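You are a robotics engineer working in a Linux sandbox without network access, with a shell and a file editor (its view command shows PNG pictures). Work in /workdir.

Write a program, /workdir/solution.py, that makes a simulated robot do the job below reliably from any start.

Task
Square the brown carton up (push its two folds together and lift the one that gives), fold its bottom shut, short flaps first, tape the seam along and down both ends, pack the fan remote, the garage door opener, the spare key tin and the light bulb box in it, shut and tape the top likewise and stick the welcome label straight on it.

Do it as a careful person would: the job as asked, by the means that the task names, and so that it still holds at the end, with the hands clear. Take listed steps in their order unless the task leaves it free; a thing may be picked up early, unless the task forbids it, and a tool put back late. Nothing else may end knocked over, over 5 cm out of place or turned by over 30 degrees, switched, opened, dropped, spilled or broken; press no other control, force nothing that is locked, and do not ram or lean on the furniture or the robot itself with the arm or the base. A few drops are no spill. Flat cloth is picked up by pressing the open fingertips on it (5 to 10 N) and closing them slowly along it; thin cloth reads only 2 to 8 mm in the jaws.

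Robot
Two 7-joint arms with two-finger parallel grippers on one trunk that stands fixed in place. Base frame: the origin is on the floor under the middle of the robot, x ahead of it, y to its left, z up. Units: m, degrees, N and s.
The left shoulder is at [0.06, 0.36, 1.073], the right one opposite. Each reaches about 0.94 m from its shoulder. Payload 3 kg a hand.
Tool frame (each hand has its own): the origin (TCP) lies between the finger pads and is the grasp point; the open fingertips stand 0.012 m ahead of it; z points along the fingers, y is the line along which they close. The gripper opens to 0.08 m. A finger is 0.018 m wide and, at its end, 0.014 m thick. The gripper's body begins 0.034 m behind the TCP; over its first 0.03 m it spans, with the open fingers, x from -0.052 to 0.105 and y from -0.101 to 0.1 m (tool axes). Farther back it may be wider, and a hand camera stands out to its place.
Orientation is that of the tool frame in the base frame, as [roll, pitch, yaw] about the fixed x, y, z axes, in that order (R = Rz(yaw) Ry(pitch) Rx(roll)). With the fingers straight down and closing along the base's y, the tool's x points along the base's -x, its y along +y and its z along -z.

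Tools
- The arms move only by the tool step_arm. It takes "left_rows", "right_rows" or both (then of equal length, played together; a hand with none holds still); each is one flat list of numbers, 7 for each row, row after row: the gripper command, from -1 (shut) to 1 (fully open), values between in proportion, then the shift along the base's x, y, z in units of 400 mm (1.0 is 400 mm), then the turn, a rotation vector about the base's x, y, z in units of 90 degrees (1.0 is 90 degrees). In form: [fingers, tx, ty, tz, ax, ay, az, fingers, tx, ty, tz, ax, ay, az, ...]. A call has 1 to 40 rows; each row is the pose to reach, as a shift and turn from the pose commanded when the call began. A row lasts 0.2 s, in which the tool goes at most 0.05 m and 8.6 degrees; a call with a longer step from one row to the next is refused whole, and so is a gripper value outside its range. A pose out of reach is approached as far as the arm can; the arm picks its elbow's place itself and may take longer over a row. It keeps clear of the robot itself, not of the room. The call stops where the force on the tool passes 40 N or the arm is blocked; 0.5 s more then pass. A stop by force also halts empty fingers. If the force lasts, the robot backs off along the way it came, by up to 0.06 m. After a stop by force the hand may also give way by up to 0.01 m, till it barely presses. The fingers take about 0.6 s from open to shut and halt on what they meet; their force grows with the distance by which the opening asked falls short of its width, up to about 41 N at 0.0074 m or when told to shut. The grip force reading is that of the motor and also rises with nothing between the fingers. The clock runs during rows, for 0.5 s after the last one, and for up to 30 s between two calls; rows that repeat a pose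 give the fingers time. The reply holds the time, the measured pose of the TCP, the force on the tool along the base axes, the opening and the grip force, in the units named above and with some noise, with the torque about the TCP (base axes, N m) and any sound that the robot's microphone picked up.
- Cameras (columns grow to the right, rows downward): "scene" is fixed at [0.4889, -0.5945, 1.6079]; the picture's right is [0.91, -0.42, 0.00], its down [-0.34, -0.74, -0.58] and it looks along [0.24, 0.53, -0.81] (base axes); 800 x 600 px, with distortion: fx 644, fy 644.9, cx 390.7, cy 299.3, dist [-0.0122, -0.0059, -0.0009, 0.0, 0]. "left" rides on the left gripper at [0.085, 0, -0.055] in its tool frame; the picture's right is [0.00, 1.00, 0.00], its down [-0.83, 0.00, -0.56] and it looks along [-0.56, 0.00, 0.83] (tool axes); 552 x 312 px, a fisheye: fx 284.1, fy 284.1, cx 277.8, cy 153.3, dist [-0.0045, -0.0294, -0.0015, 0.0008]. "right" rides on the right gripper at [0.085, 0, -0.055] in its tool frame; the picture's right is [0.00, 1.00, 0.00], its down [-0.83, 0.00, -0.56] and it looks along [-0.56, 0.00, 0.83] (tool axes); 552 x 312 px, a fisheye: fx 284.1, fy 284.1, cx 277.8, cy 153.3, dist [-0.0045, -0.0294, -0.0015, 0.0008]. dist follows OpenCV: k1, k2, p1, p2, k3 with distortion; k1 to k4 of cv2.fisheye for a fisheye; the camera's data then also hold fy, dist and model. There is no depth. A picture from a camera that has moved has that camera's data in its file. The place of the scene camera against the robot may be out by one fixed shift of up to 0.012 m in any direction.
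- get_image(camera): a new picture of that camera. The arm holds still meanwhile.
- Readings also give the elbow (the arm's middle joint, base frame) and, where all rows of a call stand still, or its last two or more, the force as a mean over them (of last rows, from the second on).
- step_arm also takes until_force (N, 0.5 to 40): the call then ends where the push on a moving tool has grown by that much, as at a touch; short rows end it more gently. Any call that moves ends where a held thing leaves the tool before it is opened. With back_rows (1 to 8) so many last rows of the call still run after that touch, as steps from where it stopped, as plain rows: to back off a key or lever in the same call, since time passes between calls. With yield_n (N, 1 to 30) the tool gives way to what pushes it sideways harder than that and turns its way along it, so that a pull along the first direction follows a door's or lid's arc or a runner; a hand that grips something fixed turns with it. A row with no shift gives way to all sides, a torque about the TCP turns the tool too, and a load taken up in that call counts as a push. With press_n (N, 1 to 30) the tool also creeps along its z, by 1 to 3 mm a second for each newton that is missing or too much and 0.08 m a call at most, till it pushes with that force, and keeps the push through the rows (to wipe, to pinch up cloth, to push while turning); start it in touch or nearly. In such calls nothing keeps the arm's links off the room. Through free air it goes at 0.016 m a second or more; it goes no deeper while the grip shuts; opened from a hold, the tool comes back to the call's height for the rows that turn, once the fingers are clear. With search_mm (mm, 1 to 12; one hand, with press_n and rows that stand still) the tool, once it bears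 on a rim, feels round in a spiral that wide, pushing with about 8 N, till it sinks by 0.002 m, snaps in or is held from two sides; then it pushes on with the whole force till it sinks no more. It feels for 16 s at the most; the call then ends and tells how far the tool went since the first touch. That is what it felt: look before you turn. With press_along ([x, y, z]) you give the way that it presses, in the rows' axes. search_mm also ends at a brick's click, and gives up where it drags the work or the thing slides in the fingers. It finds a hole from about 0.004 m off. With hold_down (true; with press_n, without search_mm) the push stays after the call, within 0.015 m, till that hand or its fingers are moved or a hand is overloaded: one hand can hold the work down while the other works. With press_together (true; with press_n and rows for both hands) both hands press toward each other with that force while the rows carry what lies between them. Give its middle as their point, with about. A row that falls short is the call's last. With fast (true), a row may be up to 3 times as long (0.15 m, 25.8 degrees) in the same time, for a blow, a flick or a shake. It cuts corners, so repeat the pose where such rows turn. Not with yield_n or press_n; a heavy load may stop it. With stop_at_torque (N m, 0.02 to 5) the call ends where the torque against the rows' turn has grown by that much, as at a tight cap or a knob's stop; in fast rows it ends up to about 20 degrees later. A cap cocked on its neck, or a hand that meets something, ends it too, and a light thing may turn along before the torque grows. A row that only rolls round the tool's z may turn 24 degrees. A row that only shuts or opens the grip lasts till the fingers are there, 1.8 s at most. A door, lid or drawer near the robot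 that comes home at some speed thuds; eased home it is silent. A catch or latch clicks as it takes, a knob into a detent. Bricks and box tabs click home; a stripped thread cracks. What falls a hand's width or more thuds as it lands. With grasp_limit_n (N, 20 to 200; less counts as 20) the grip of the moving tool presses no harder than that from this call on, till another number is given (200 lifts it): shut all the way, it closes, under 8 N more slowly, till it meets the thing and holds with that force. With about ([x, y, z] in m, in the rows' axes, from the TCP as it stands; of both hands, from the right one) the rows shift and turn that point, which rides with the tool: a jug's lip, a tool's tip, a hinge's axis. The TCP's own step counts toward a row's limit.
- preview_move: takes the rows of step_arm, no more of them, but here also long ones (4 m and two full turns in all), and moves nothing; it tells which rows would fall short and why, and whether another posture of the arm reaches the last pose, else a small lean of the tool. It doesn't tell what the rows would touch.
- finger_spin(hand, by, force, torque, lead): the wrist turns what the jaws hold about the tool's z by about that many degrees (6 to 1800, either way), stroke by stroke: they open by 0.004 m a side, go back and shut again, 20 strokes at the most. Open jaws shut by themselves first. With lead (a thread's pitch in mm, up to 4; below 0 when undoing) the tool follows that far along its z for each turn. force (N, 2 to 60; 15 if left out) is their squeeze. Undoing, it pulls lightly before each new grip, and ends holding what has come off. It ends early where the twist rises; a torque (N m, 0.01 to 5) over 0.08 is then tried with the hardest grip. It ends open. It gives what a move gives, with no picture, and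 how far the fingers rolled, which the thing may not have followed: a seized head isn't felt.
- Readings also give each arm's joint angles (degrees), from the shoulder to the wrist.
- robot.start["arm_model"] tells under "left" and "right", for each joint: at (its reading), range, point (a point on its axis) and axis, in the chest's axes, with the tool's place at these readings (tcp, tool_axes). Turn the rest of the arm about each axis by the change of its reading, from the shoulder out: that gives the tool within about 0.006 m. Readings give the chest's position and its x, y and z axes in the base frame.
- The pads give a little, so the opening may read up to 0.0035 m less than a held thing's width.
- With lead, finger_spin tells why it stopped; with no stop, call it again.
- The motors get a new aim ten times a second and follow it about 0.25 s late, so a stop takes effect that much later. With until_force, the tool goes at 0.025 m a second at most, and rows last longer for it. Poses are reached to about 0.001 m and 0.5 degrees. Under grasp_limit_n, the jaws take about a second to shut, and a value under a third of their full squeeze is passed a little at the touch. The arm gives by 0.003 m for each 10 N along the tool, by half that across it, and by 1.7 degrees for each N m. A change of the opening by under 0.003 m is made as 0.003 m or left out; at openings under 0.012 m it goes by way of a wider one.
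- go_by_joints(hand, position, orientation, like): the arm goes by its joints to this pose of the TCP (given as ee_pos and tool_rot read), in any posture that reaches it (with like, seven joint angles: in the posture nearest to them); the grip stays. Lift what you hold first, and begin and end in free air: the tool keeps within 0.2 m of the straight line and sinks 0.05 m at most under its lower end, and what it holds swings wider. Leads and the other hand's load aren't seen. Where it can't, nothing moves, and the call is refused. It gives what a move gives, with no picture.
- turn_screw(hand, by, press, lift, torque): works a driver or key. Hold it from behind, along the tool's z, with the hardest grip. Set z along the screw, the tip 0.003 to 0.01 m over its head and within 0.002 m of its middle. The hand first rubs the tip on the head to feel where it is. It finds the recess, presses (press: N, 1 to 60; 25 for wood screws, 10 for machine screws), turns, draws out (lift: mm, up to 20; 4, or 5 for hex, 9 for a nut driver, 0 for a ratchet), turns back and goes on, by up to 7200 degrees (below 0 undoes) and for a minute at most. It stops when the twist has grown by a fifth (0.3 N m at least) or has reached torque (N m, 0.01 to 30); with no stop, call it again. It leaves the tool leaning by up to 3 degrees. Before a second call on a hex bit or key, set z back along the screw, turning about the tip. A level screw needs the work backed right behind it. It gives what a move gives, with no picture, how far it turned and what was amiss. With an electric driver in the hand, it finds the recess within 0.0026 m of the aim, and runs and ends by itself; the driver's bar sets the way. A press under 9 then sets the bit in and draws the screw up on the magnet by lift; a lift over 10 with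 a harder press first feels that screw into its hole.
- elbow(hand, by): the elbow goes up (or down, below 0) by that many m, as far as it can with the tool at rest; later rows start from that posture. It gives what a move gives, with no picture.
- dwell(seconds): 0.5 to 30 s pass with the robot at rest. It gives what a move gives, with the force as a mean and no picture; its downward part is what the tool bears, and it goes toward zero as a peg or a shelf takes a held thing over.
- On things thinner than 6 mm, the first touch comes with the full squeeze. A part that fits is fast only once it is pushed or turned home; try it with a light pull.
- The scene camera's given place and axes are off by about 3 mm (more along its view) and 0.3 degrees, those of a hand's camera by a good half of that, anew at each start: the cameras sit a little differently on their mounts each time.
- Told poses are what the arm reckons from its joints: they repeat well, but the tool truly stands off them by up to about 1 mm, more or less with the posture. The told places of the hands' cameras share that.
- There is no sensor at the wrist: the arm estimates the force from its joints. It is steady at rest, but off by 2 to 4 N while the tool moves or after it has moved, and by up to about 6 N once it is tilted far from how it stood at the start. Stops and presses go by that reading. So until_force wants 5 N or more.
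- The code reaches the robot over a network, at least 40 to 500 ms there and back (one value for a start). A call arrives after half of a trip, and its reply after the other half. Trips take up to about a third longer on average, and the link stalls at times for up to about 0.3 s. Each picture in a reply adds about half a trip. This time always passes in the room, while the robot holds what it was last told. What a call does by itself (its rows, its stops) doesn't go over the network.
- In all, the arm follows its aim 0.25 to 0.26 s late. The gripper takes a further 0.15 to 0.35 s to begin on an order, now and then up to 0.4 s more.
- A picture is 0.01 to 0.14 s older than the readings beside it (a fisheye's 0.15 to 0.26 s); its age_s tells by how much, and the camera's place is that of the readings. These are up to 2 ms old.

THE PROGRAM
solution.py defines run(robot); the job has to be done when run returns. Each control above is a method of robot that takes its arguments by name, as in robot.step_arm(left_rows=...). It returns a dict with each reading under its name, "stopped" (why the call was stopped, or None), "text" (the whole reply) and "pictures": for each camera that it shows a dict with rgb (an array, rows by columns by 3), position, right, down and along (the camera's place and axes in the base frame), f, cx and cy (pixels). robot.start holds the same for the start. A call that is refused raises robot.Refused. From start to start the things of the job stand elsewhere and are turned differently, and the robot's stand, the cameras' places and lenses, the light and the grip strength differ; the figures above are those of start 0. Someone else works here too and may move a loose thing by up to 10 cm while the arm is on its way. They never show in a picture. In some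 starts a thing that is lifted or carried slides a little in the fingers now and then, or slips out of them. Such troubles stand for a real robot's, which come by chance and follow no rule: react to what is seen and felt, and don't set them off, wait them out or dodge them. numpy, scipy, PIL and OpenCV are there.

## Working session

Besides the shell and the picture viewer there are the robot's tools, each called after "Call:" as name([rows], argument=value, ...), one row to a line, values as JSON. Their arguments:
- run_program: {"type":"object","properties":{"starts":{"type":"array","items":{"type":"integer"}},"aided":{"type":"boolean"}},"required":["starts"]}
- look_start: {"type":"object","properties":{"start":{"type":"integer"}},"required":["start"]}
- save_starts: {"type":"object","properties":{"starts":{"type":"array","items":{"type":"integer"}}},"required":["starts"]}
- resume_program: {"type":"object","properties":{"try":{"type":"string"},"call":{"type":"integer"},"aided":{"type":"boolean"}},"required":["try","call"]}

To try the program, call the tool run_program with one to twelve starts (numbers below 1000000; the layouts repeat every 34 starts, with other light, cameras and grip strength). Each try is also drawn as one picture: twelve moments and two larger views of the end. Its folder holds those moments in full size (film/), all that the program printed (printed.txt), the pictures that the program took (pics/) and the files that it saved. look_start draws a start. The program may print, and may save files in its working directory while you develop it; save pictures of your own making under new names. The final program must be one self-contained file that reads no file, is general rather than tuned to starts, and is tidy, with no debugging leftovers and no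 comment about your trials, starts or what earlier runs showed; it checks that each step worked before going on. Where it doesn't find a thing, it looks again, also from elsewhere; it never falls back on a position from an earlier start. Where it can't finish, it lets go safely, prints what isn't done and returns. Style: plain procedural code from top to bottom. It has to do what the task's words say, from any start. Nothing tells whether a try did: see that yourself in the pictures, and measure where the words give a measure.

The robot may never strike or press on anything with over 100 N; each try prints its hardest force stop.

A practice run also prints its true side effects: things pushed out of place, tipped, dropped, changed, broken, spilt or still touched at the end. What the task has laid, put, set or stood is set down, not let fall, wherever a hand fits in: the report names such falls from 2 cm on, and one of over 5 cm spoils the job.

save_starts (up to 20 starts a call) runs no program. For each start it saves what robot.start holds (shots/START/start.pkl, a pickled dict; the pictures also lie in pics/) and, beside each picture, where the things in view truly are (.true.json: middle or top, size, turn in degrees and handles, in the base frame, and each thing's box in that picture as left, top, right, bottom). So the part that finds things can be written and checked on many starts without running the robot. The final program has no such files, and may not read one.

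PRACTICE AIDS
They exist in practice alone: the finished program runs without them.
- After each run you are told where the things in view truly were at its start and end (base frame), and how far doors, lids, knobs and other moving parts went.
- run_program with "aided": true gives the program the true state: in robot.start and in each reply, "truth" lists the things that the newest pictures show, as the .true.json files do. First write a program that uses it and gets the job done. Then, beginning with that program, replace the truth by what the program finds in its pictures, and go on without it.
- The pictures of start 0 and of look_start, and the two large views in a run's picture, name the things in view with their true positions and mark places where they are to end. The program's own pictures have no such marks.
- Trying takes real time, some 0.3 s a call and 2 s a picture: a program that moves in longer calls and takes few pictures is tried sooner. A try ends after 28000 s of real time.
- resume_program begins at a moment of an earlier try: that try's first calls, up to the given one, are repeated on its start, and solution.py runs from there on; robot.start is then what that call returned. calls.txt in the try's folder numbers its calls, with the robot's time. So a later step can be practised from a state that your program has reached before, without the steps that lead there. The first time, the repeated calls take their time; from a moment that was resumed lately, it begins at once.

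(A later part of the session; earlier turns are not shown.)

```bash
cd /workdir/w; ls; wc -l p?_*.py
```

```text
b.png
b1.py
cr.py
dev.py
dw.py
e1.py
e2.py
e3.py
e_drop.py
e_flip.py
e_full.py
e_long.py
e_prep.py
e_short.py
e_short2.py
ed.py
final_093.txt
g1.py
g2.py
geo.py
gs.sh
k1.py
k2.py
k3.py
k4.py
k5.py
k6.py
k7.py
k8.py
k9.py
kin.py
lib0.py
lib1.py
lib2.py
m0.png
m1.png
m2.png
mk.sh
mont.py
off.py
old_dw.txt
old_p1e.txt
old_p2d.txt
old_p2e.txt
old_p3.txt
old_p3b.txt
old_p3c.txt
old_p3d.txt
old_p3e.txt
old_p4.txt
old_p4b.txt
old_p4d.txt
old_p4e.txt
old_p5.txt
old_p6b.txt
old_p6e.txt
p1_base.py
p2_vision.py
p3_carton.py
p4_pack.py
p5_label.py
p6_run.py
pr.sh
pv.py
s1.py
s10.py
s11.py
s12.py
s13.py
s14.py
s15.py
s16.py
s2.py
s3.py
s4.py
s5.py
s6.py
s7.py
s8.py
s9.py
strip.py
sum.sh
t.png
v.sh
  249 p1_base.py
  369 p2_vision.py
  776 p3_carton.py
  171 p4_pack.py
   71 p5_label.py
   47 p6_run.py
 1683 total
```

```bash
cd /workdir/w; cat p1_base.py p2_vision.py
```

```text
"""Square, tape, pack, shut and label a carton with two arms."""
import itertools
import math
from collections import namedtuple
from types import SimpleNamespace

import cv2
import numpy as np
from scipy.linalg import block_diag
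from scipy.optimize import least_squares
from scipy.spatial.transform import Rotation

# ---------------------------------------------------------------- geometry

X, Y, UP = np.eye(3)
HANDS = ("left", "right")
TABLE = 0.74
TIP = 0.012                     # fingertips ahead of the TCP

S = SimpleNamespace()           # the robot, its last reading and what is known of the scene


class Failed(Exception):
    """A step could not be done."""


def need(condition, trouble):
    if not condition:
        raise Failed(trouble)


def vec(*v):
    return np.array(v, float)


def unit(v):
    return np.asarray(v, float) / np.linalg.norm(v)


def sin(degrees):
    return np.sin(np.radians(degrees))


def cos(degrees):
    return np.cos(np.radians(degrees))


def wrap(degrees, period=360):
    return (degrees + period / 2) % period - period / 2


def rot(axis, degrees):
    return Rotation.from_rotvec(unit(axis) * math.radians(degrees)).as_matrix()


def angle_between(R1, R2):
    return math.degrees(Rotation.from_matrix(R1 @ R2.T).magnitude())


def heading(yaw):
    return vec(cos(yaw), sin(yaw), 0)


def yaw_of(v):
    return math.degrees(math.atan2(v[1], v[0]))


def left_of(v):
    return np.cross(UP, v)


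def at_height(p, z):
    return vec(p[0], p[1], z)


def frame(z, x):
    """Tool orientation with the fingers along z and the camera toward x."""
    z = unit(z)
    x = unit(x - z * (x @ z))
    return np.column_stack([x, np.cross(z, x), z])


def lean(toward, degrees):
    """Straight down, swung by so many degrees toward a level direction."""
    return -UP * cos(degrees) + toward * sin(degrees)


DOWN = frame(-UP, -X)


# ---------------------------------------------------------------- motion

def pose(hand):
    R = Rotation.from_euler("xyz", S.reading[hand + "_tool_rot"], degrees=True).as_matrix()
    return vec(*S.reading[hand + "_ee_pos"]), R


def force(hand):
    return vec(*S.reading[hand + "_force"])


def width(hand):
    return S.reading[hand + "_grip_width"]


def note(reading):
    S.reading = reading
    S.heard += " ".join(line for line in reading["text"].splitlines() if line.startswith("heard"))


def rows_through(ways, step, turn):
    """Cut the hands' waypoints (place, orientation, opening; None keeps it) into rows played together."""
    rows = {hand: [] for hand in ways}
    last = {hand: (*S.aim[hand], S.opening[hand]) for hand in ways}
    for i in range(max(len(way) for way in ways.values())):
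        legs, count = {}, 1
        for hand, way in ways.items():
            given = (*way[min(i, len(way) - 1)], None, None)
            p, R, opening = (old if new is None else new for old, new in zip(last[hand], given))
            shift, swing = p - last[hand][0], Rotation.from_matrix(R @ last[hand][1].T).as_rotvec()
            legs[hand] = shift, swing, opening
            count = max(count, np.linalg.norm(shift) / step, math.degrees(np.linalg.norm(swing)) / turn)
        count = math.ceil(count - 1e-6)
        for hand, (shift, swing, opening) in legs.items():
            p, R, _ = last[hand]
            rows[hand] += [(p + shift * k / count, Rotation.from_rotvec(swing * k / count).as_matrix() @ R, opening)
                           for k in range(1, count + 1)]
            last[hand] = rows[hand][-1]
    return rows


def move(left=None, right=None, step=0.04, turn=8.0, hold=0, touch=(), may_stop=False, **options):
    """Take the hands through their waypoints. A stop or falling short fails, or with may_stop gives False.

    The hands named in touch end pressing on something, so their aim stays beyond where they stand.
    """
    ways = {hand: way for hand, way in zip(HANDS, (left, right)) if way}
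    rows = {hand: r + r[-1:] * hold for hand, r in rows_through(ways, step, turn).items()}
    first, total = 0, len(next(iter(rows.values())))
    while first < total:
        end = min(total, first + 40)
        for hand in ways:
            end = next((k for k in range(first, end) if angle_between(rows[hand][k][1], S.aim[hand][1]) > 165), end)
        for hand in ways:
            p0, R0 = S.aim[hand]
            options[hand + "_rows"] = [
                float(v) for p, R, opening in rows[hand][first:end]
                for v in (min(1, opening / 0.04 - 1), *(p - p0) / 0.4,
                          *Rotation.from_matrix(R @ R0.T).as_rotvec() / (math.pi / 2))]
        note(S.robot.step_arm(**options))
        arrived = not S.reading["stopped"]
        for hand in ways:
            p, R, S.opening[hand] = rows[hand][end - 1]
            here = pose(hand)
            if "press_n" in options:
                p = here[0]
            if np.linalg.norm(here[0] - p) > 0.025 or angle_between(here[1], R) > 7:
                arrived = False
            S.aim[hand] = (p, R) if arrived and hand in touch else here
        for hand in [hand for hand in S.taken if width(hand) < 0.012 or "left the tool" in (S.reading["stopped"] or "")]:
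            name = S.taken.pop(hand)[0]
            S.places[name] = at_height(pose(hand)[0], 0), X
            raise Failed(f"the {name} has slipped out of the fingers")
        if not arrived:
            need(may_stop, f"a move of the {' and the '.join(ways)} hand ended early ({S.reading['stopped'] or 'out of reach'})")
            return False
        first = end
    return True


def go(hand, *waypoints, touch=False, **options):
    return move(**{hand: waypoints}, touch=(hand,) if touch else (), **options)


def shift(hand, by, **options):
    return go(hand, (S.aim[hand][0] + by,), **options)


def jaws(hand, opening, **options):
    return go(hand, (None, None, opening), **options)


def swing(hand, p, R, like):
    """Go by the joints into the posture nearest to like, or else straight."""
    yaw = yaw_of(R[:, 0])
    M = rot(UP, -yaw) @ R
    angles = [yaw_of((M[1, 1], -M[1, 2])), yaw_of((M[0, 0], -M[2, 0])), yaw]
    try:
        note(S.robot.go_by_joints(hand=hand, position=p.tolist(), orientation=angles, like=[float(q) for q in like]))
        S.aim[hand] = pose(hand)
    except S.robot.Refused:
        go(hand, (p, R), may_stop=True)


def wait(seconds):
    note(S.robot.dwell(seconds=seconds))


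def begin(robot):
    S.robot, S.heard, S.taken = robot, "", {}
    note(robot.start)
    S.aim = {hand: pose(hand) for hand in HANDS}
    S.opening = {hand: width(hand) for hand in HANDS}


# ---------------------------------------------------------------- cameras

CAMERA_PLACE = vec(0.085, 0, -0.055)
CAMERA_AXES = np.column_stack([Y, unit([-0.827, 0, -0.562]), unit([-0.562, 0, 0.827])])


def viewpoint(eye, target, up):
    """Tool pose that puts the hand's camera at eye, looking at target, the picture's top toward up."""
    along = unit(target - eye)
    down = unit(along * (up @ along) - up)
    R = np.column_stack([np.cross(down, along), down, along]) @ CAMERA_AXES.T
    return eye - R @ CAMERA_PLACE, R


def picture(camera):
    return S.robot.get_image(camera=camera)["pictures"][camera]


def remounted(view, offset):
    """A view with its camera shifted (mm) and turned (degrees) along and about its own axes."""
    axes = np.column_stack([view["right"], view["down"], view["along"]])
    right, down, along = (axes @ Rotation.from_rotvec(offset[3:], degrees=True).as_matrix()).T
    return {**view, "position": view["position"] + axes @ offset[:3] / 1000, "right": right, "down": down, "along": along}


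def project(view, points):
    """Pixels of points in the base frame; far outside the picture where the camera can't see them."""
    d = np.asarray(points, float) - view["position"]
    x, y, z = d @ view["right"], d @ view["down"], d @ view["along"]
    k = view["dist"]
    if view["model"] == "fisheye":
        r = np.maximum(np.hypot(x, y), 1e-9)
        t = np.arctan2(r, z)
        scale = t * np.polyval([*k[::-1], 1], t * t) / r
        u, v, unseen = x * scale, y * scale, t > 1.15
    else:
        a, b = x / np.maximum(z, 1e-6), y / np.maximum(z, 1e-6)
        r2 = np.minimum(a * a + b * b, 1.2)
        scale = np.polyval([k[4], k[1], k[0], 1], r2)
        u = a * scale + 2 * k[2] * a * b + k[3] * (r2 + 2 * a * a)
        v = b * scale + 2 * k[3] * a * b + k[2] * (r2 + 2 * b * b)
        unseen = r2 >= 1.2
    pixels = np.stack([view["cx"] + view["f"] * u, view["cy"] + view["fy"] * v], -1) - 0.5
    return np.where(np.asarray(unseen)[..., None], -1000.0, pixels)
# ---------------------------------------------------------------- colours

# Ranges of log brightness, log red/green and log green/blue, all relative to the table's grey.
TINTS = {
    "grey": ((-0.55, 1.5), (-0.11, 0.11), (-0.12, 0.14)),
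    "black": ((-4.0, -0.62), (-0.35, 0.14), (-0.45, 0.14)),
    "slate": ((-0.6, 0.6), (-0.2, -0.02), (-0.3, -0.05)),
    "blue": ((-1.2, 0.3), (-1.2, -0.12), (-1.2, -0.24)),
    "card": ((-2.0, 0.4), (0.105, 0.33), (0.19, 0.55)),
    "tape": ((-1.4, 0.4), (0.24, 0.62), (0.5, 1.1)),
    "red": ((-1.2, 0.5), (0.55, 3.0), (-0.35, 0.35)),
    "yellow": ((-0.8, 0.8), (-0.02, 0.33), (0.55, 3.0)),
    "pale": ((0.0, 1.5), (-0.04, 0.11), (0.26, 0.7)),           # yellow under glare
}


def grid(*axes):
    return np.stack(np.meshgrid(*axes, indexing="ij"), -1)


def block(low, high, spacing=0.007):
    """Points that fill a block."""
    return grid(*(np.linspace(a, b, 1 + math.ceil((b - a) / spacing)) for a, b in zip(low, high))).reshape(-1, 3)


def read(view, image, points):
    """An image's values where a view shows these points (rows by columns of them); NaN where it doesn't."""
    pixels = project(view, points).astype(np.float32)
    return cv2.remap(image, pixels[..., 0], pixels[..., 1], cv2.INTER_LINEAR, borderValue=(np.nan,) * 3)


def develop(view):
    """Add to a picture its colours relative to the table, and how well each pixel has each tint."""
    rgb = cv2.GaussianBlur(view["rgb"].astype(np.float32), (0, 0), 0.7) + 3
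    if view["model"] == "fisheye":
        row, column = (np.indices(rgb.shape[:2]) - vec(view["cy"], view["cx"])[:, None, None]) / view["f"]
        fingers = (row > 0.22 + np.maximum(0, abs(column) - 0.48) * 0.7) & (abs(column) > 0.27 + np.maximum(0, row - 0.45))
        rgb[fingers | (np.hypot(row, column) > 0.97)] = np.nan
    table = np.log(read(view, rgb, grid(np.arange(0.5, 0.85, 0.008), np.arange(-0.9, 0.25, 0.008), [TABLE])[:, :, 0]))
    table = np.median(table[(np.ptp(table, axis=-1) < 0.22) & (table.max(-1) > math.log(60))], 0)
    logs = np.log(rgb) - table
    plain = ((np.ptp(logs, axis=-1) < 0.15) & (logs.max(-1) > -0.4)).astype(np.float32)[..., None]
    light = cv2.GaussianBlur(np.dstack([np.nan_to_num(logs) * plain, plain]), (0, 0), 25)
    logs -= light[..., :3] / (light[..., 3:] + 0.05)
    view["colour"] = np.exp(logs)
    r, g, b = logs.transpose(2, 0, 1)
    restored = np.where(rgb[..., 0] > 248, np.maximum(r, g + np.minimum(0.2, 0.55 * (g - b))), r)    # red is the first to burn out
    view["bright"] = np.clip(g, -0.2, 0.4)
    for name, ranges in TINTS.items():
        values = np.maximum(np.maximum(restored, g), b), (r if name == "pale" else restored) - g, g - b
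        view[name] = np.min([np.clip(np.minimum(value - low, high - value) / soft + 0.5, 0, 1)
                             for value, (low, high), soft in zip(values, ranges, (0.12, 0.04, 0.05))], 0)
    headroom = np.clip(math.log(258) - table[1], 0.05, 0.2)
    view["white"] = np.minimum(view["grey"], np.clip(1.6 * g / headroom - 0.3, 0, 1))
    return view


def tinted(view, tints):
    return np.max([view[tint] for tint in tints.split()], 0)


# ---------------------------------------------------------------- matching shapes

def square(centre, extent, cell, height):
    span = np.arange(-round(extent / cell), round(extent / cell) + 1) * cell
    return grid(centre[0] + span, centre[1] + span, [height])[:, :, 0]


def match(view, tints, weights, places):
    """The likeliest few places of a thing on a level grid: each as its score, x, y and yaw.

    weights tells for a yaw how much each of the tints counts in the cells around the thing's middle.
    """
    maps = [np.nan_to_num(read(view, tinted(view, tint), places)) for tint in tints]
    peaks, distinct = [], []
    for yaw in range(0, 360, 6):
        score = sum(cv2.matchTemplate(seen, weight.astype(np.float32), cv2.TM_CCORR) for seen, weight in zip(maps, weights(yaw)))
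        margin = (len(places) - len(score)) // 2
        i, j = np.unravel_index(score.argmax(), score.shape)
        peaks.append((score[i, j], *places[i + margin, j + margin, :2], yaw))
    for peak in sorted(peaks, reverse=True):
        if all(abs(wrap(peak[3] - other[3], 180)) > 15 or math.dist(peak[1:3], other[1:3]) > 0.015 for other in distinct):
            distinct.append(peak)
    return distinct[:4]


def oblong(length, breadth, along=0.0, across=0.0):
    return lambda u, v: (abs(u - along) < length / 2) & (abs(v - across) < breadth / 2)


def border(length, breadth, gap, thickness):
    return without(*(oblong(length + 2 * d, breadth + 2 * d) for d in (gap + thickness, gap)))


def dots(radius, alongs, across=0.0):
    return lambda u, v: np.min([np.hypot(u - along, v - across) for along in alongs], 0) < radius


def without(whole, part):
    return lambda u, v: whole(u, v) & ~part(u, v)


def outline(parts):
    """Points on the outline of convex plane parts, as blends of all their corners, and its outward normals there."""
    corners = np.vstack(parts).astype(np.float32)
    starts = np.cumsum([0, *map(len, parts)])
    hulls = [a + cv2.convexHull(corners[a:b], returnPoints=False)[:, 0] for a, b in zip(starts, starts[1:])]
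    blends, normals = [], []
    for hull in hulls:
        ring = np.append(hull, hull[0])
        way = np.cumsum([0, *np.linalg.norm(np.diff(corners[ring], axis=0), axis=1)])
        count = max(12, round(way[-1] / 3))
        for k in np.interp((np.arange(count) + 0.5) / count * way[-1], way, range(len(ring))):
            (i, j), share = ring[int(k):int(k) + 2], k % 1
            side = corners[j] - corners[i]
            normal = unit(side)[::-1] * (1, -1)
            outside = (corners[i] + side * share + normal * 2).tolist()
            if all(cv2.pointPolygonTest(corners[other], outside, False) < 0 for other in hulls):
                blends.append(np.bincount((i, j), (1 - share, share), len(corners)))
                normals.append(normal)
    return np.array(blends), np.array(normals)


def edges(view, tints, lines, offsets):
    """The offset at which each line across an outline leaves the tints (or NaN), and whether the line is in view."""
    profile = read(view, tinted(view, tints), lines)
    steps = np.nan_to_num(cv2.filter2D(profile, -1, np.float32([[1] * 6 + [0] + [-1] * 6]) / 6))[:, 6:-6]
    nearest = (steps * (1 - 0.3 * abs(offsets[6:-6]) / offsets[-7])).argmax(1)
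    window = nearest[:, None] + np.arange(2, 11)
    slope = np.take_along_axis((np.gradient(read(view, view["colour"], lines), axis=1) ** 2).sum(-1), window, 1) ** 2 + 1e-12
    edge = (slope * offsets[window]).sum(1) / slope.sum(1)
    return np.where(steps.max(1) > 0.45, edge, np.nan), np.isfinite(profile).all(1)


def fit_outline(view, tints, shape, guess, reaches=(8, 4, 3)):
    """Adjust a shape's parameters till its outline follows the edge of the tints in a view.

    shape gives the corners of its convex parts; reaches are the ranges, in pixels, of the searches for the edge.
    Returns the parameters and the share of the outline that lies on an edge.
    """
    values = vec(*guess)
    axes = frame(np.vstack(shape(*values)).mean(0) - view["position"], view["right"]) / (view["f"], view["f"], 1)

    def seen(parameters):
        rays = [(part - view["position"]) @ np.linalg.inv(axes).T for part in shape(*parameters)]
        return [ray[:, :2] / np.maximum(ray[:, 2:], 0.03) for ray in rays]

    for reach in reaches:
        corners, (blends, normals) = np.vstack(seen(values)), outline(seen(values))
        offsets = np.arange(-reach - 3, reach + 3.1, 0.5)
        lines = (blends @ corners)[:, None] + normals[:, None] * offsets[:, None]
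        edge, in_view = edges(view, tints, view["position"] + lines @ axes.T[:2] + axes[:, 2], offsets)
        found = np.isfinite(edge)
        if found.sum() < 12:
            return values, 0.0
        moves = np.stack([np.vstack(seen(values + step)) - corners for step in np.eye(len(values)) * 1e-4], -1) / 1e-4
        effect = np.einsum("si,sc,cip->sp", normals[found], blends[found], moves, optimize=True)
        effect = np.column_stack([effect, np.ones(len(effect))])        # the last unknown is how far blur swells the outline
        damping, misses = block_diag(0.02 * np.einsum("cip,ciq->pq", moves, moves), 0.05 * len(effect)), edge[found]
        for scale in np.geomspace(reach, reach / 4, 8):
            weighted = effect.T / (1 + (misses / scale) ** 2)
            change = np.linalg.solve(weighted @ effect + damping, weighted @ edge[found])
            misses = edge[found] - effect @ change
        values = values + change[:-1]
    return values, (abs(misses) < 1.6).sum() / max(in_view.sum(), 0.7 * len(in_view))


def placed(x, y, yaw, *parts):
    return [vec(x, y, 0) + np.reshape(part, (-1, 3)) @ rot(UP, yaw).T for part in parts]


def cuboid(length, breadth, low, high, along=0.0, across=0.0):
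    return grid((along - length / 2, along + length / 2), (across - breadth / 2, across + breadth / 2), (low, high))


def disc(radius, height, along, across):
    return [vec(along, across, height) + heading(yaw) * radius for yaw in range(0, 360, 15)]


# ---------------------------------------------------------------- things on the table

FLAT, GUN, LABEL = "flat carton", "tape gun", "welcome label"
TIN, OPENER, REMOTE, BULB = "spare key tin", "garage door opener", "fan remote", "light bulb box"
SIZES = {TIN: vec(0.080, 0.050, 0.024), OPENER: vec(0.070, 0.045, 0.020),
         REMOTE: vec(0.105, 0.040, 0.020), BULB: vec(0.085, 0.038, 0.038)}
COLOURS = {TIN: "red", OPENER: "black", REMOTE: "white", BULB: "yellow pale"}
LABEL_HEIGHT, LABEL_LENGTH, LABEL_BREADTH = 0.815, 0.114, 0.076
# How the tape gun can come to rest: its roll about its length, and its pitch.
RIGHT_WAY_UP, ON_ITS_BACK, ON_ITS_ROLL, ON_ITS_ROLLER = (0, 0), (180, 4), (-90, 21), (90, 7)
REMOTE_BUTTONS, OPENER_BUTTONS = (-0.018, 0.002, 0.022, 0.042), (-0.015, 0.015)

# To find a thing: patches (tints, weight, region) at a height, within an extent, on cells of some size.
# To place it exactly: parts whose outline is the edge of some tints.
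Looks = namedtuple("Looks", "patches height extent cell tints parts")
LOOKS = {
    TIN: Looks([("red", 0.6, border(0.066, 0.034, 0, 0.007)), ("grey", 0.5, oblong(0.06, 0.028)),
                ("red", -0.5, oblong(0.06, 0.028))], 0.764, 0.05, 0.003,
               "grey", [cuboid(0.064, 0.03, 0.764, 0.764)]),
    OPENER: Looks([("black", 0.7, without(oblong(0.068, 0.043), dots(0.014, OPENER_BUTTONS))),
                   ("black", -0.5, border(0.07, 0.045, 0.006, 0.012)), ("black", -0.7, dots(0.008, OPENER_BUTTONS)),
                   ("grey", 0.3, dots(0.008, OPENER_BUTTONS))], 0.76, 0.07, 0.003,
                  "grey slate", [disc(0.011, 0.761, along, 0) for along in OPENER_BUTTONS]),
    REMOTE: Looks([("slate", 1.0, dots(0.004, REMOTE_BUTTONS, 0.003)),
                   ("slate black", -1.0, without(oblong(0.1, 0.036), dots(0.008, REMOTE_BUTTONS, 0.003))),
                   ("bright", 0.5, oblong(0.1, 0.036)), ("bright", -0.5, border(0.105, 0.04, 0, 0.008))], 0.761, 0.068, 0.002,
                  "slate", [disc(0.0057, 0.761, along, 0.003) for along in REMOTE_BUTTONS]),
    BULB: Looks([("yellow pale", 1.15, oblong(0.085, 0.04)), ("yellow pale", -0.7, border(0.085, 0.04, 0.008, 0.012))],
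                0.762, 0.075, 0.003, "yellow pale", [cuboid(0.085, 0.038, TABLE, 0.778)]),
    LABEL: Looks([("grey", 0.4, oblong(0.096, 0.076, -0.009)), ("blue", 0.5, oblong(0.016, 0.07, 0.048)),
                  ("black slate card tape", 0.4, without(oblong(0.1, 0.112, 0.028), oblong(0.116, 0.082)))], 0.816, 0.1, 0.003,
                 "grey", [cuboid(0.096, LABEL_BREADTH, 0.816, 0.816, -0.0095)]),
    GUN: Looks([("red", 0.5, oblong(0.13, 0.02, -0.087, -0.0175)), ("red", 0.5, dots(0.03, [0.038], 0.0095))], 0.785, 0.16, 0.004,
               "red", [cuboid(0.13, 0.021, 0.754, 0.784, -0.088, -0.0175), disc(0.037, 0.795, 0.036, 0.0095)]),
    FLAT: Looks([("card", 1.0, oblong(0.38, 0.26)), ("card", -1.0, border(0.38, 0.26, 0.005, 0.02))], 0.75, 0.27, 0.006,
                "card", [cuboid(0.375, 0.263, 0.743, 0.751)]),
}


def locate(view, name, near, radius, raised=0.0):
    """A thing's middle and direction, if a view shows it within a radius of a place and raised so far off the table."""
    looks, finds = LOOKS[name], []
    view = {**view, "position": view["position"] - UP * raised}
    cells = square((0, 0), looks.extent, looks.cell, 0)

    def weights(yaw):
        masks = [region(cells @ heading(yaw), cells @ heading(yaw + 90)) for _, _, region in looks.patches]
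        return [mask * weight / mask.sum() for mask, (_, weight, _) in zip(masks, looks.patches)]

    places = square(near, looks.extent + radius, looks.cell, looks.height)
    for score, *place in match(view, [tints for tints, _, _ in looks.patches], weights, places):
        (x, y, yaw), quality = fit_outline(view, looks.tints, lambda *at: placed(*at, *looks.parts), place, (5, 3, 3))
        finds.append((score * min(1, quality / 0.8), vec(x, y, 0), heading(yaw)))
    sure, centre, along = max(finds, key=lambda find: find[0])
    dbg('   locate', name, 'sure %.2f' % sure, centre[:2], round(yaw_of(along), 1), err(name, centre, along))
    if sure < 0.6:
        return locate_fallen(view, name, near, radius) if name in S.handled else None
    if name == GUN:
        S.gun_rest = RIGHT_WAY_UP
    if name in SIZES:
        S.sizes[name] = SIZES[name]
    if name == FLAT:
        slots = [centre - along * 0.03 * way + left_of(along) * np.r_[-0.12:-0.06:0.005, 0.06:0.12:0.005][:, None] for way in (1, -1)]
        darkness = [np.nanmean(read(view, view["colour"], slot[:, None] + along * np.arange(-0.008, 0.009, 0.001)[:, None] + UP * 0.751).min(1))
                    for slot in slots]
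        along = along if darkness[0] < darkness[1] else -along
    return centre, along


def gun_model(rest):
    """Points that fill the tape gun as it rests, and the tint of each: 1 for red, 2 for tape, 3 for its side plate."""
    points = block((-0.153, -0.063, -0.029), (0.155, 0.064, 0.027), 0.003)
    u, v, w = points.T
    red = (oblong(0.132, 0.021, -0.087, -0.0175)(u, v) & (abs(w) < 0.015)) | (dots(0.037, [0.038], 0.0095)(u, v) & (w > -0.027))
    strip = (abs(v + 1.5 * u - 0.16) < 0.004) & (abs(u - 0.11) < 0.025)
    tape = (dots(0.054, [0.038], 0.0095)(u, v) | dots(0.013, [0.1425], -0.051)(u, v) | strip) & (abs(w) < 0.024)
    plate = (u > -0.038) & (v > -0.04 - 0.15 * u) & (v < np.minimum(0.022, 0.073 - 0.85 * u)) & (w < -0.027)
    tints = np.select([red, tape, plate], [1, 2, 3])
    points = points[tints > 0] @ (rot(Y, -rest[1]) @ rot(X, rest[0])).T
    return points + UP * (TABLE - points[:, 2].min()), tints[tints > 0]


def match_model(view, tints, model, near, radius):
    """The likeliest place of a thing, as score, x, y and yaw, by drawing its model as the camera would see it.

    tints tells how much each counts; the model is points and, from 1 on, the number of each one's tint.
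    """
    (body, numbers), cell = model, 0.004
    half, height = round((1.2 * np.abs(body[:, :2]).max() + 0.035) / cell), body[:, 2].mean()
    eye = view["position"] - at_height(near, 0)

    def weights(yaw):
        points = body @ rot(UP, yaw).T
        order = np.argsort(points @ (eye - UP * height))
        cast = points + (eye - points) * (height - points[:, 2:]) / (eye[2] - points[:, 2:])
        drawing = np.zeros((2 * half + 1,) * 2)
        drawing[tuple(np.clip(np.rint(cast[order, :2] / cell).astype(int) + half, 0, 2 * half).T)] = numbers[order]
        masks = [(drawing == k + 1).astype(np.float32) for k in range(len(tints))]
        return [(mask - 0.25 * cv2.dilate(mask, np.ones((9, 9)))) * weight / (mask.sum() + 1) for mask, weight in zip(masks, tints.values())]

    return match(view, tints, weights, square(near, half * cell + radius, cell, height))[0]


def locate_fallen(view, name, near, radius):
    """The middle and direction of the tape gun or of an item, whichever way up it rests."""
    def bounds(size):
        """Of the remote, only the upper face stands out from the table."""
        return size * (-0.5, -0.5, name == REMOTE) + UP * TABLE, size * (0.5, 0.5, 1) + UP * TABLE

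    def item_model(size):
        points = block(*bounds(size), 0.003)
        return points, np.ones(len(points))

    if name == GUN:
        tints, model, rests = {"red": 0.9, "tape": 0.45}, gun_model, (RIGHT_WAY_UP, ON_ITS_BACK, ON_ITS_ROLL, ON_ITS_ROLLER)
    else:
        tints, model = {COLOURS[name]: 1.7}, item_model
        rests = [size for size in SIZES[name][np.array([[0, 1, 2], [0, 2, 1], [1, 2, 0]])] if size[2] < 2.5 * size[1]]
    roughly = max(match_model(view, tints, model(rest), near, radius) for rest in rests)[1:3]
    finds = []
    for rest in rests:
        sure, *place = match_model(view, tints, model(rest), roughly, 0.05)
        if name != GUN:
            place, quality = fit_outline(view, COLOURS[name], lambda *at: placed(*at, grid(*zip(*bounds(rest)))), place, (5, 3, 3))
            sure *= quality
        finds.append((sure, vec(*place[:2], 0), heading(place[2]), rest))
    sure, centre, along, rest = max(finds, key=lambda find: find[0]); dbg('   fallen', name, np.round([find[0] for find in finds], 2), centre[:2], round(yaw_of(along)), rest, err(name, centre, along))
    if sure < 0.53:
        return None
    if name == GUN:
        S.gun_rest = rest
    else:
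        look_alikes = *obstacles(name)[:4], (*S.places[GUN], vec(0.31, 0.13, 0.06))
        if clearance(np.linspace(view["position"], at_height(centre, 0.76), 80), look_alikes) < 0.003:
            return None
        S.sizes[name] = rest
    return centre, along


def share(views, tints, points):
    """How much of these points have the tints, in the view that shows it best."""
    return max(np.nan_to_num(read(view, tinted(view, tints), np.reshape(points, (1, -1, 3)))).mean() for view in views)


# ---------------------------------------------------------------- the carton once it is opened

HALF_LENGTH, HALF_WIDTH = 0.11375, 0.0835
FLAP = 0.082
BOTTOM_RIM, TOP_RIM = 0.922, 0.843      # height of the long flaps' creases, with that face up


# How far the left and the right long flap are bent at each stage of shutting a face.
STAGES = {"open": (0, 0), "short flaps in": (0, 0), "half creased": (40, 0), "creased": (40, 40), "shut": (90, 90)}


def box_shape(rim, stage):
    """The standing carton by its place and skew, with its flaps as they are at a stage of shutting it."""
    parts = [cuboid(2 * HALF_LENGTH, 2 * HALF_WIDTH - 0.01, TABLE, rim), cuboid(2 * HALF_LENGTH - 0.01, 2 * HALF_WIDTH, TABLE, rim)]
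    for side, fold in zip((1, -1), STAGES[stage]):
        parts.append(cuboid(0.216, 0.0035, 0, FLAP) @ rot(X, side * fold).T + (0, side * 0.0815, rim))
        if stage == "open":
            parts.append(cuboid(0.0035, 0.152, rim, rim + FLAP - 0.003, side * 0.112))
    parts[:2] = [np.vstack(parts[:2])]
    return lambda x, y, yaw, skew: placed(x, y, yaw, *(part + part[..., 1:2] * X * sin(skew) for part in parts))


def tube_shape(slant):
    """The carton lying on its side, by the middle of the wall that it lies on and the others' lean beyond a slant."""
    tube = cuboid(2 * HALF_LENGTH, 0.263, 0, 2 * HALF_WIDTH)
    return lambda x, y, yaw, skew: placed(
        x, y, yaw, tube * (1, 1, cos(slant + skew)) + tube[..., 2:] * X * sin(slant + skew) + UP * TABLE)


def upended_shape(x, y, yaw, skew):
    """The carton with its bottom shut, standing on one end."""
    box = cuboid(0.184, 2 * HALF_WIDTH, TABLE, TABLE + 2 * HALF_LENGTH)
    return placed(x, y, yaw, box + box[..., 1:2] * UP * sin(skew))


def locate_carton(views, shapes, centre, along):
    """Which of the shapes the carton has, with its middle, direction and skew; the search spreads out from a guess."""
    for dx, dy in sorted(itertools.product((0, -0.055, 0.055, -0.11, 0.11), repeat=2), key=np.linalg.norm):
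        guess, finds = (centre[0] + dx, centre[1] + dy, yaw_of(along), 0), []
        for number, shape in enumerate(shapes):
            best = max((fit_outline(view, "card tape", shape, guess, (24, 16, 10, 5)) for view in views), key=lambda fit: fit[1])[0]
            values, qualities = map(np.array, zip(*(fit_outline(view, "card tape", shape, best) for view in views)))
            finds.append((qualities.mean() * (np.ptp(values[:, :2], axis=0).max() < 0.02), number, *values.mean(0)))
        quality, number, x, y, yaw, skew = max(finds); dbg('   carton', np.round([find[0] for find in finds], 2))
        if quality > 0.63:
            return number, vec(x, y, 0), heading(yaw), skew
```

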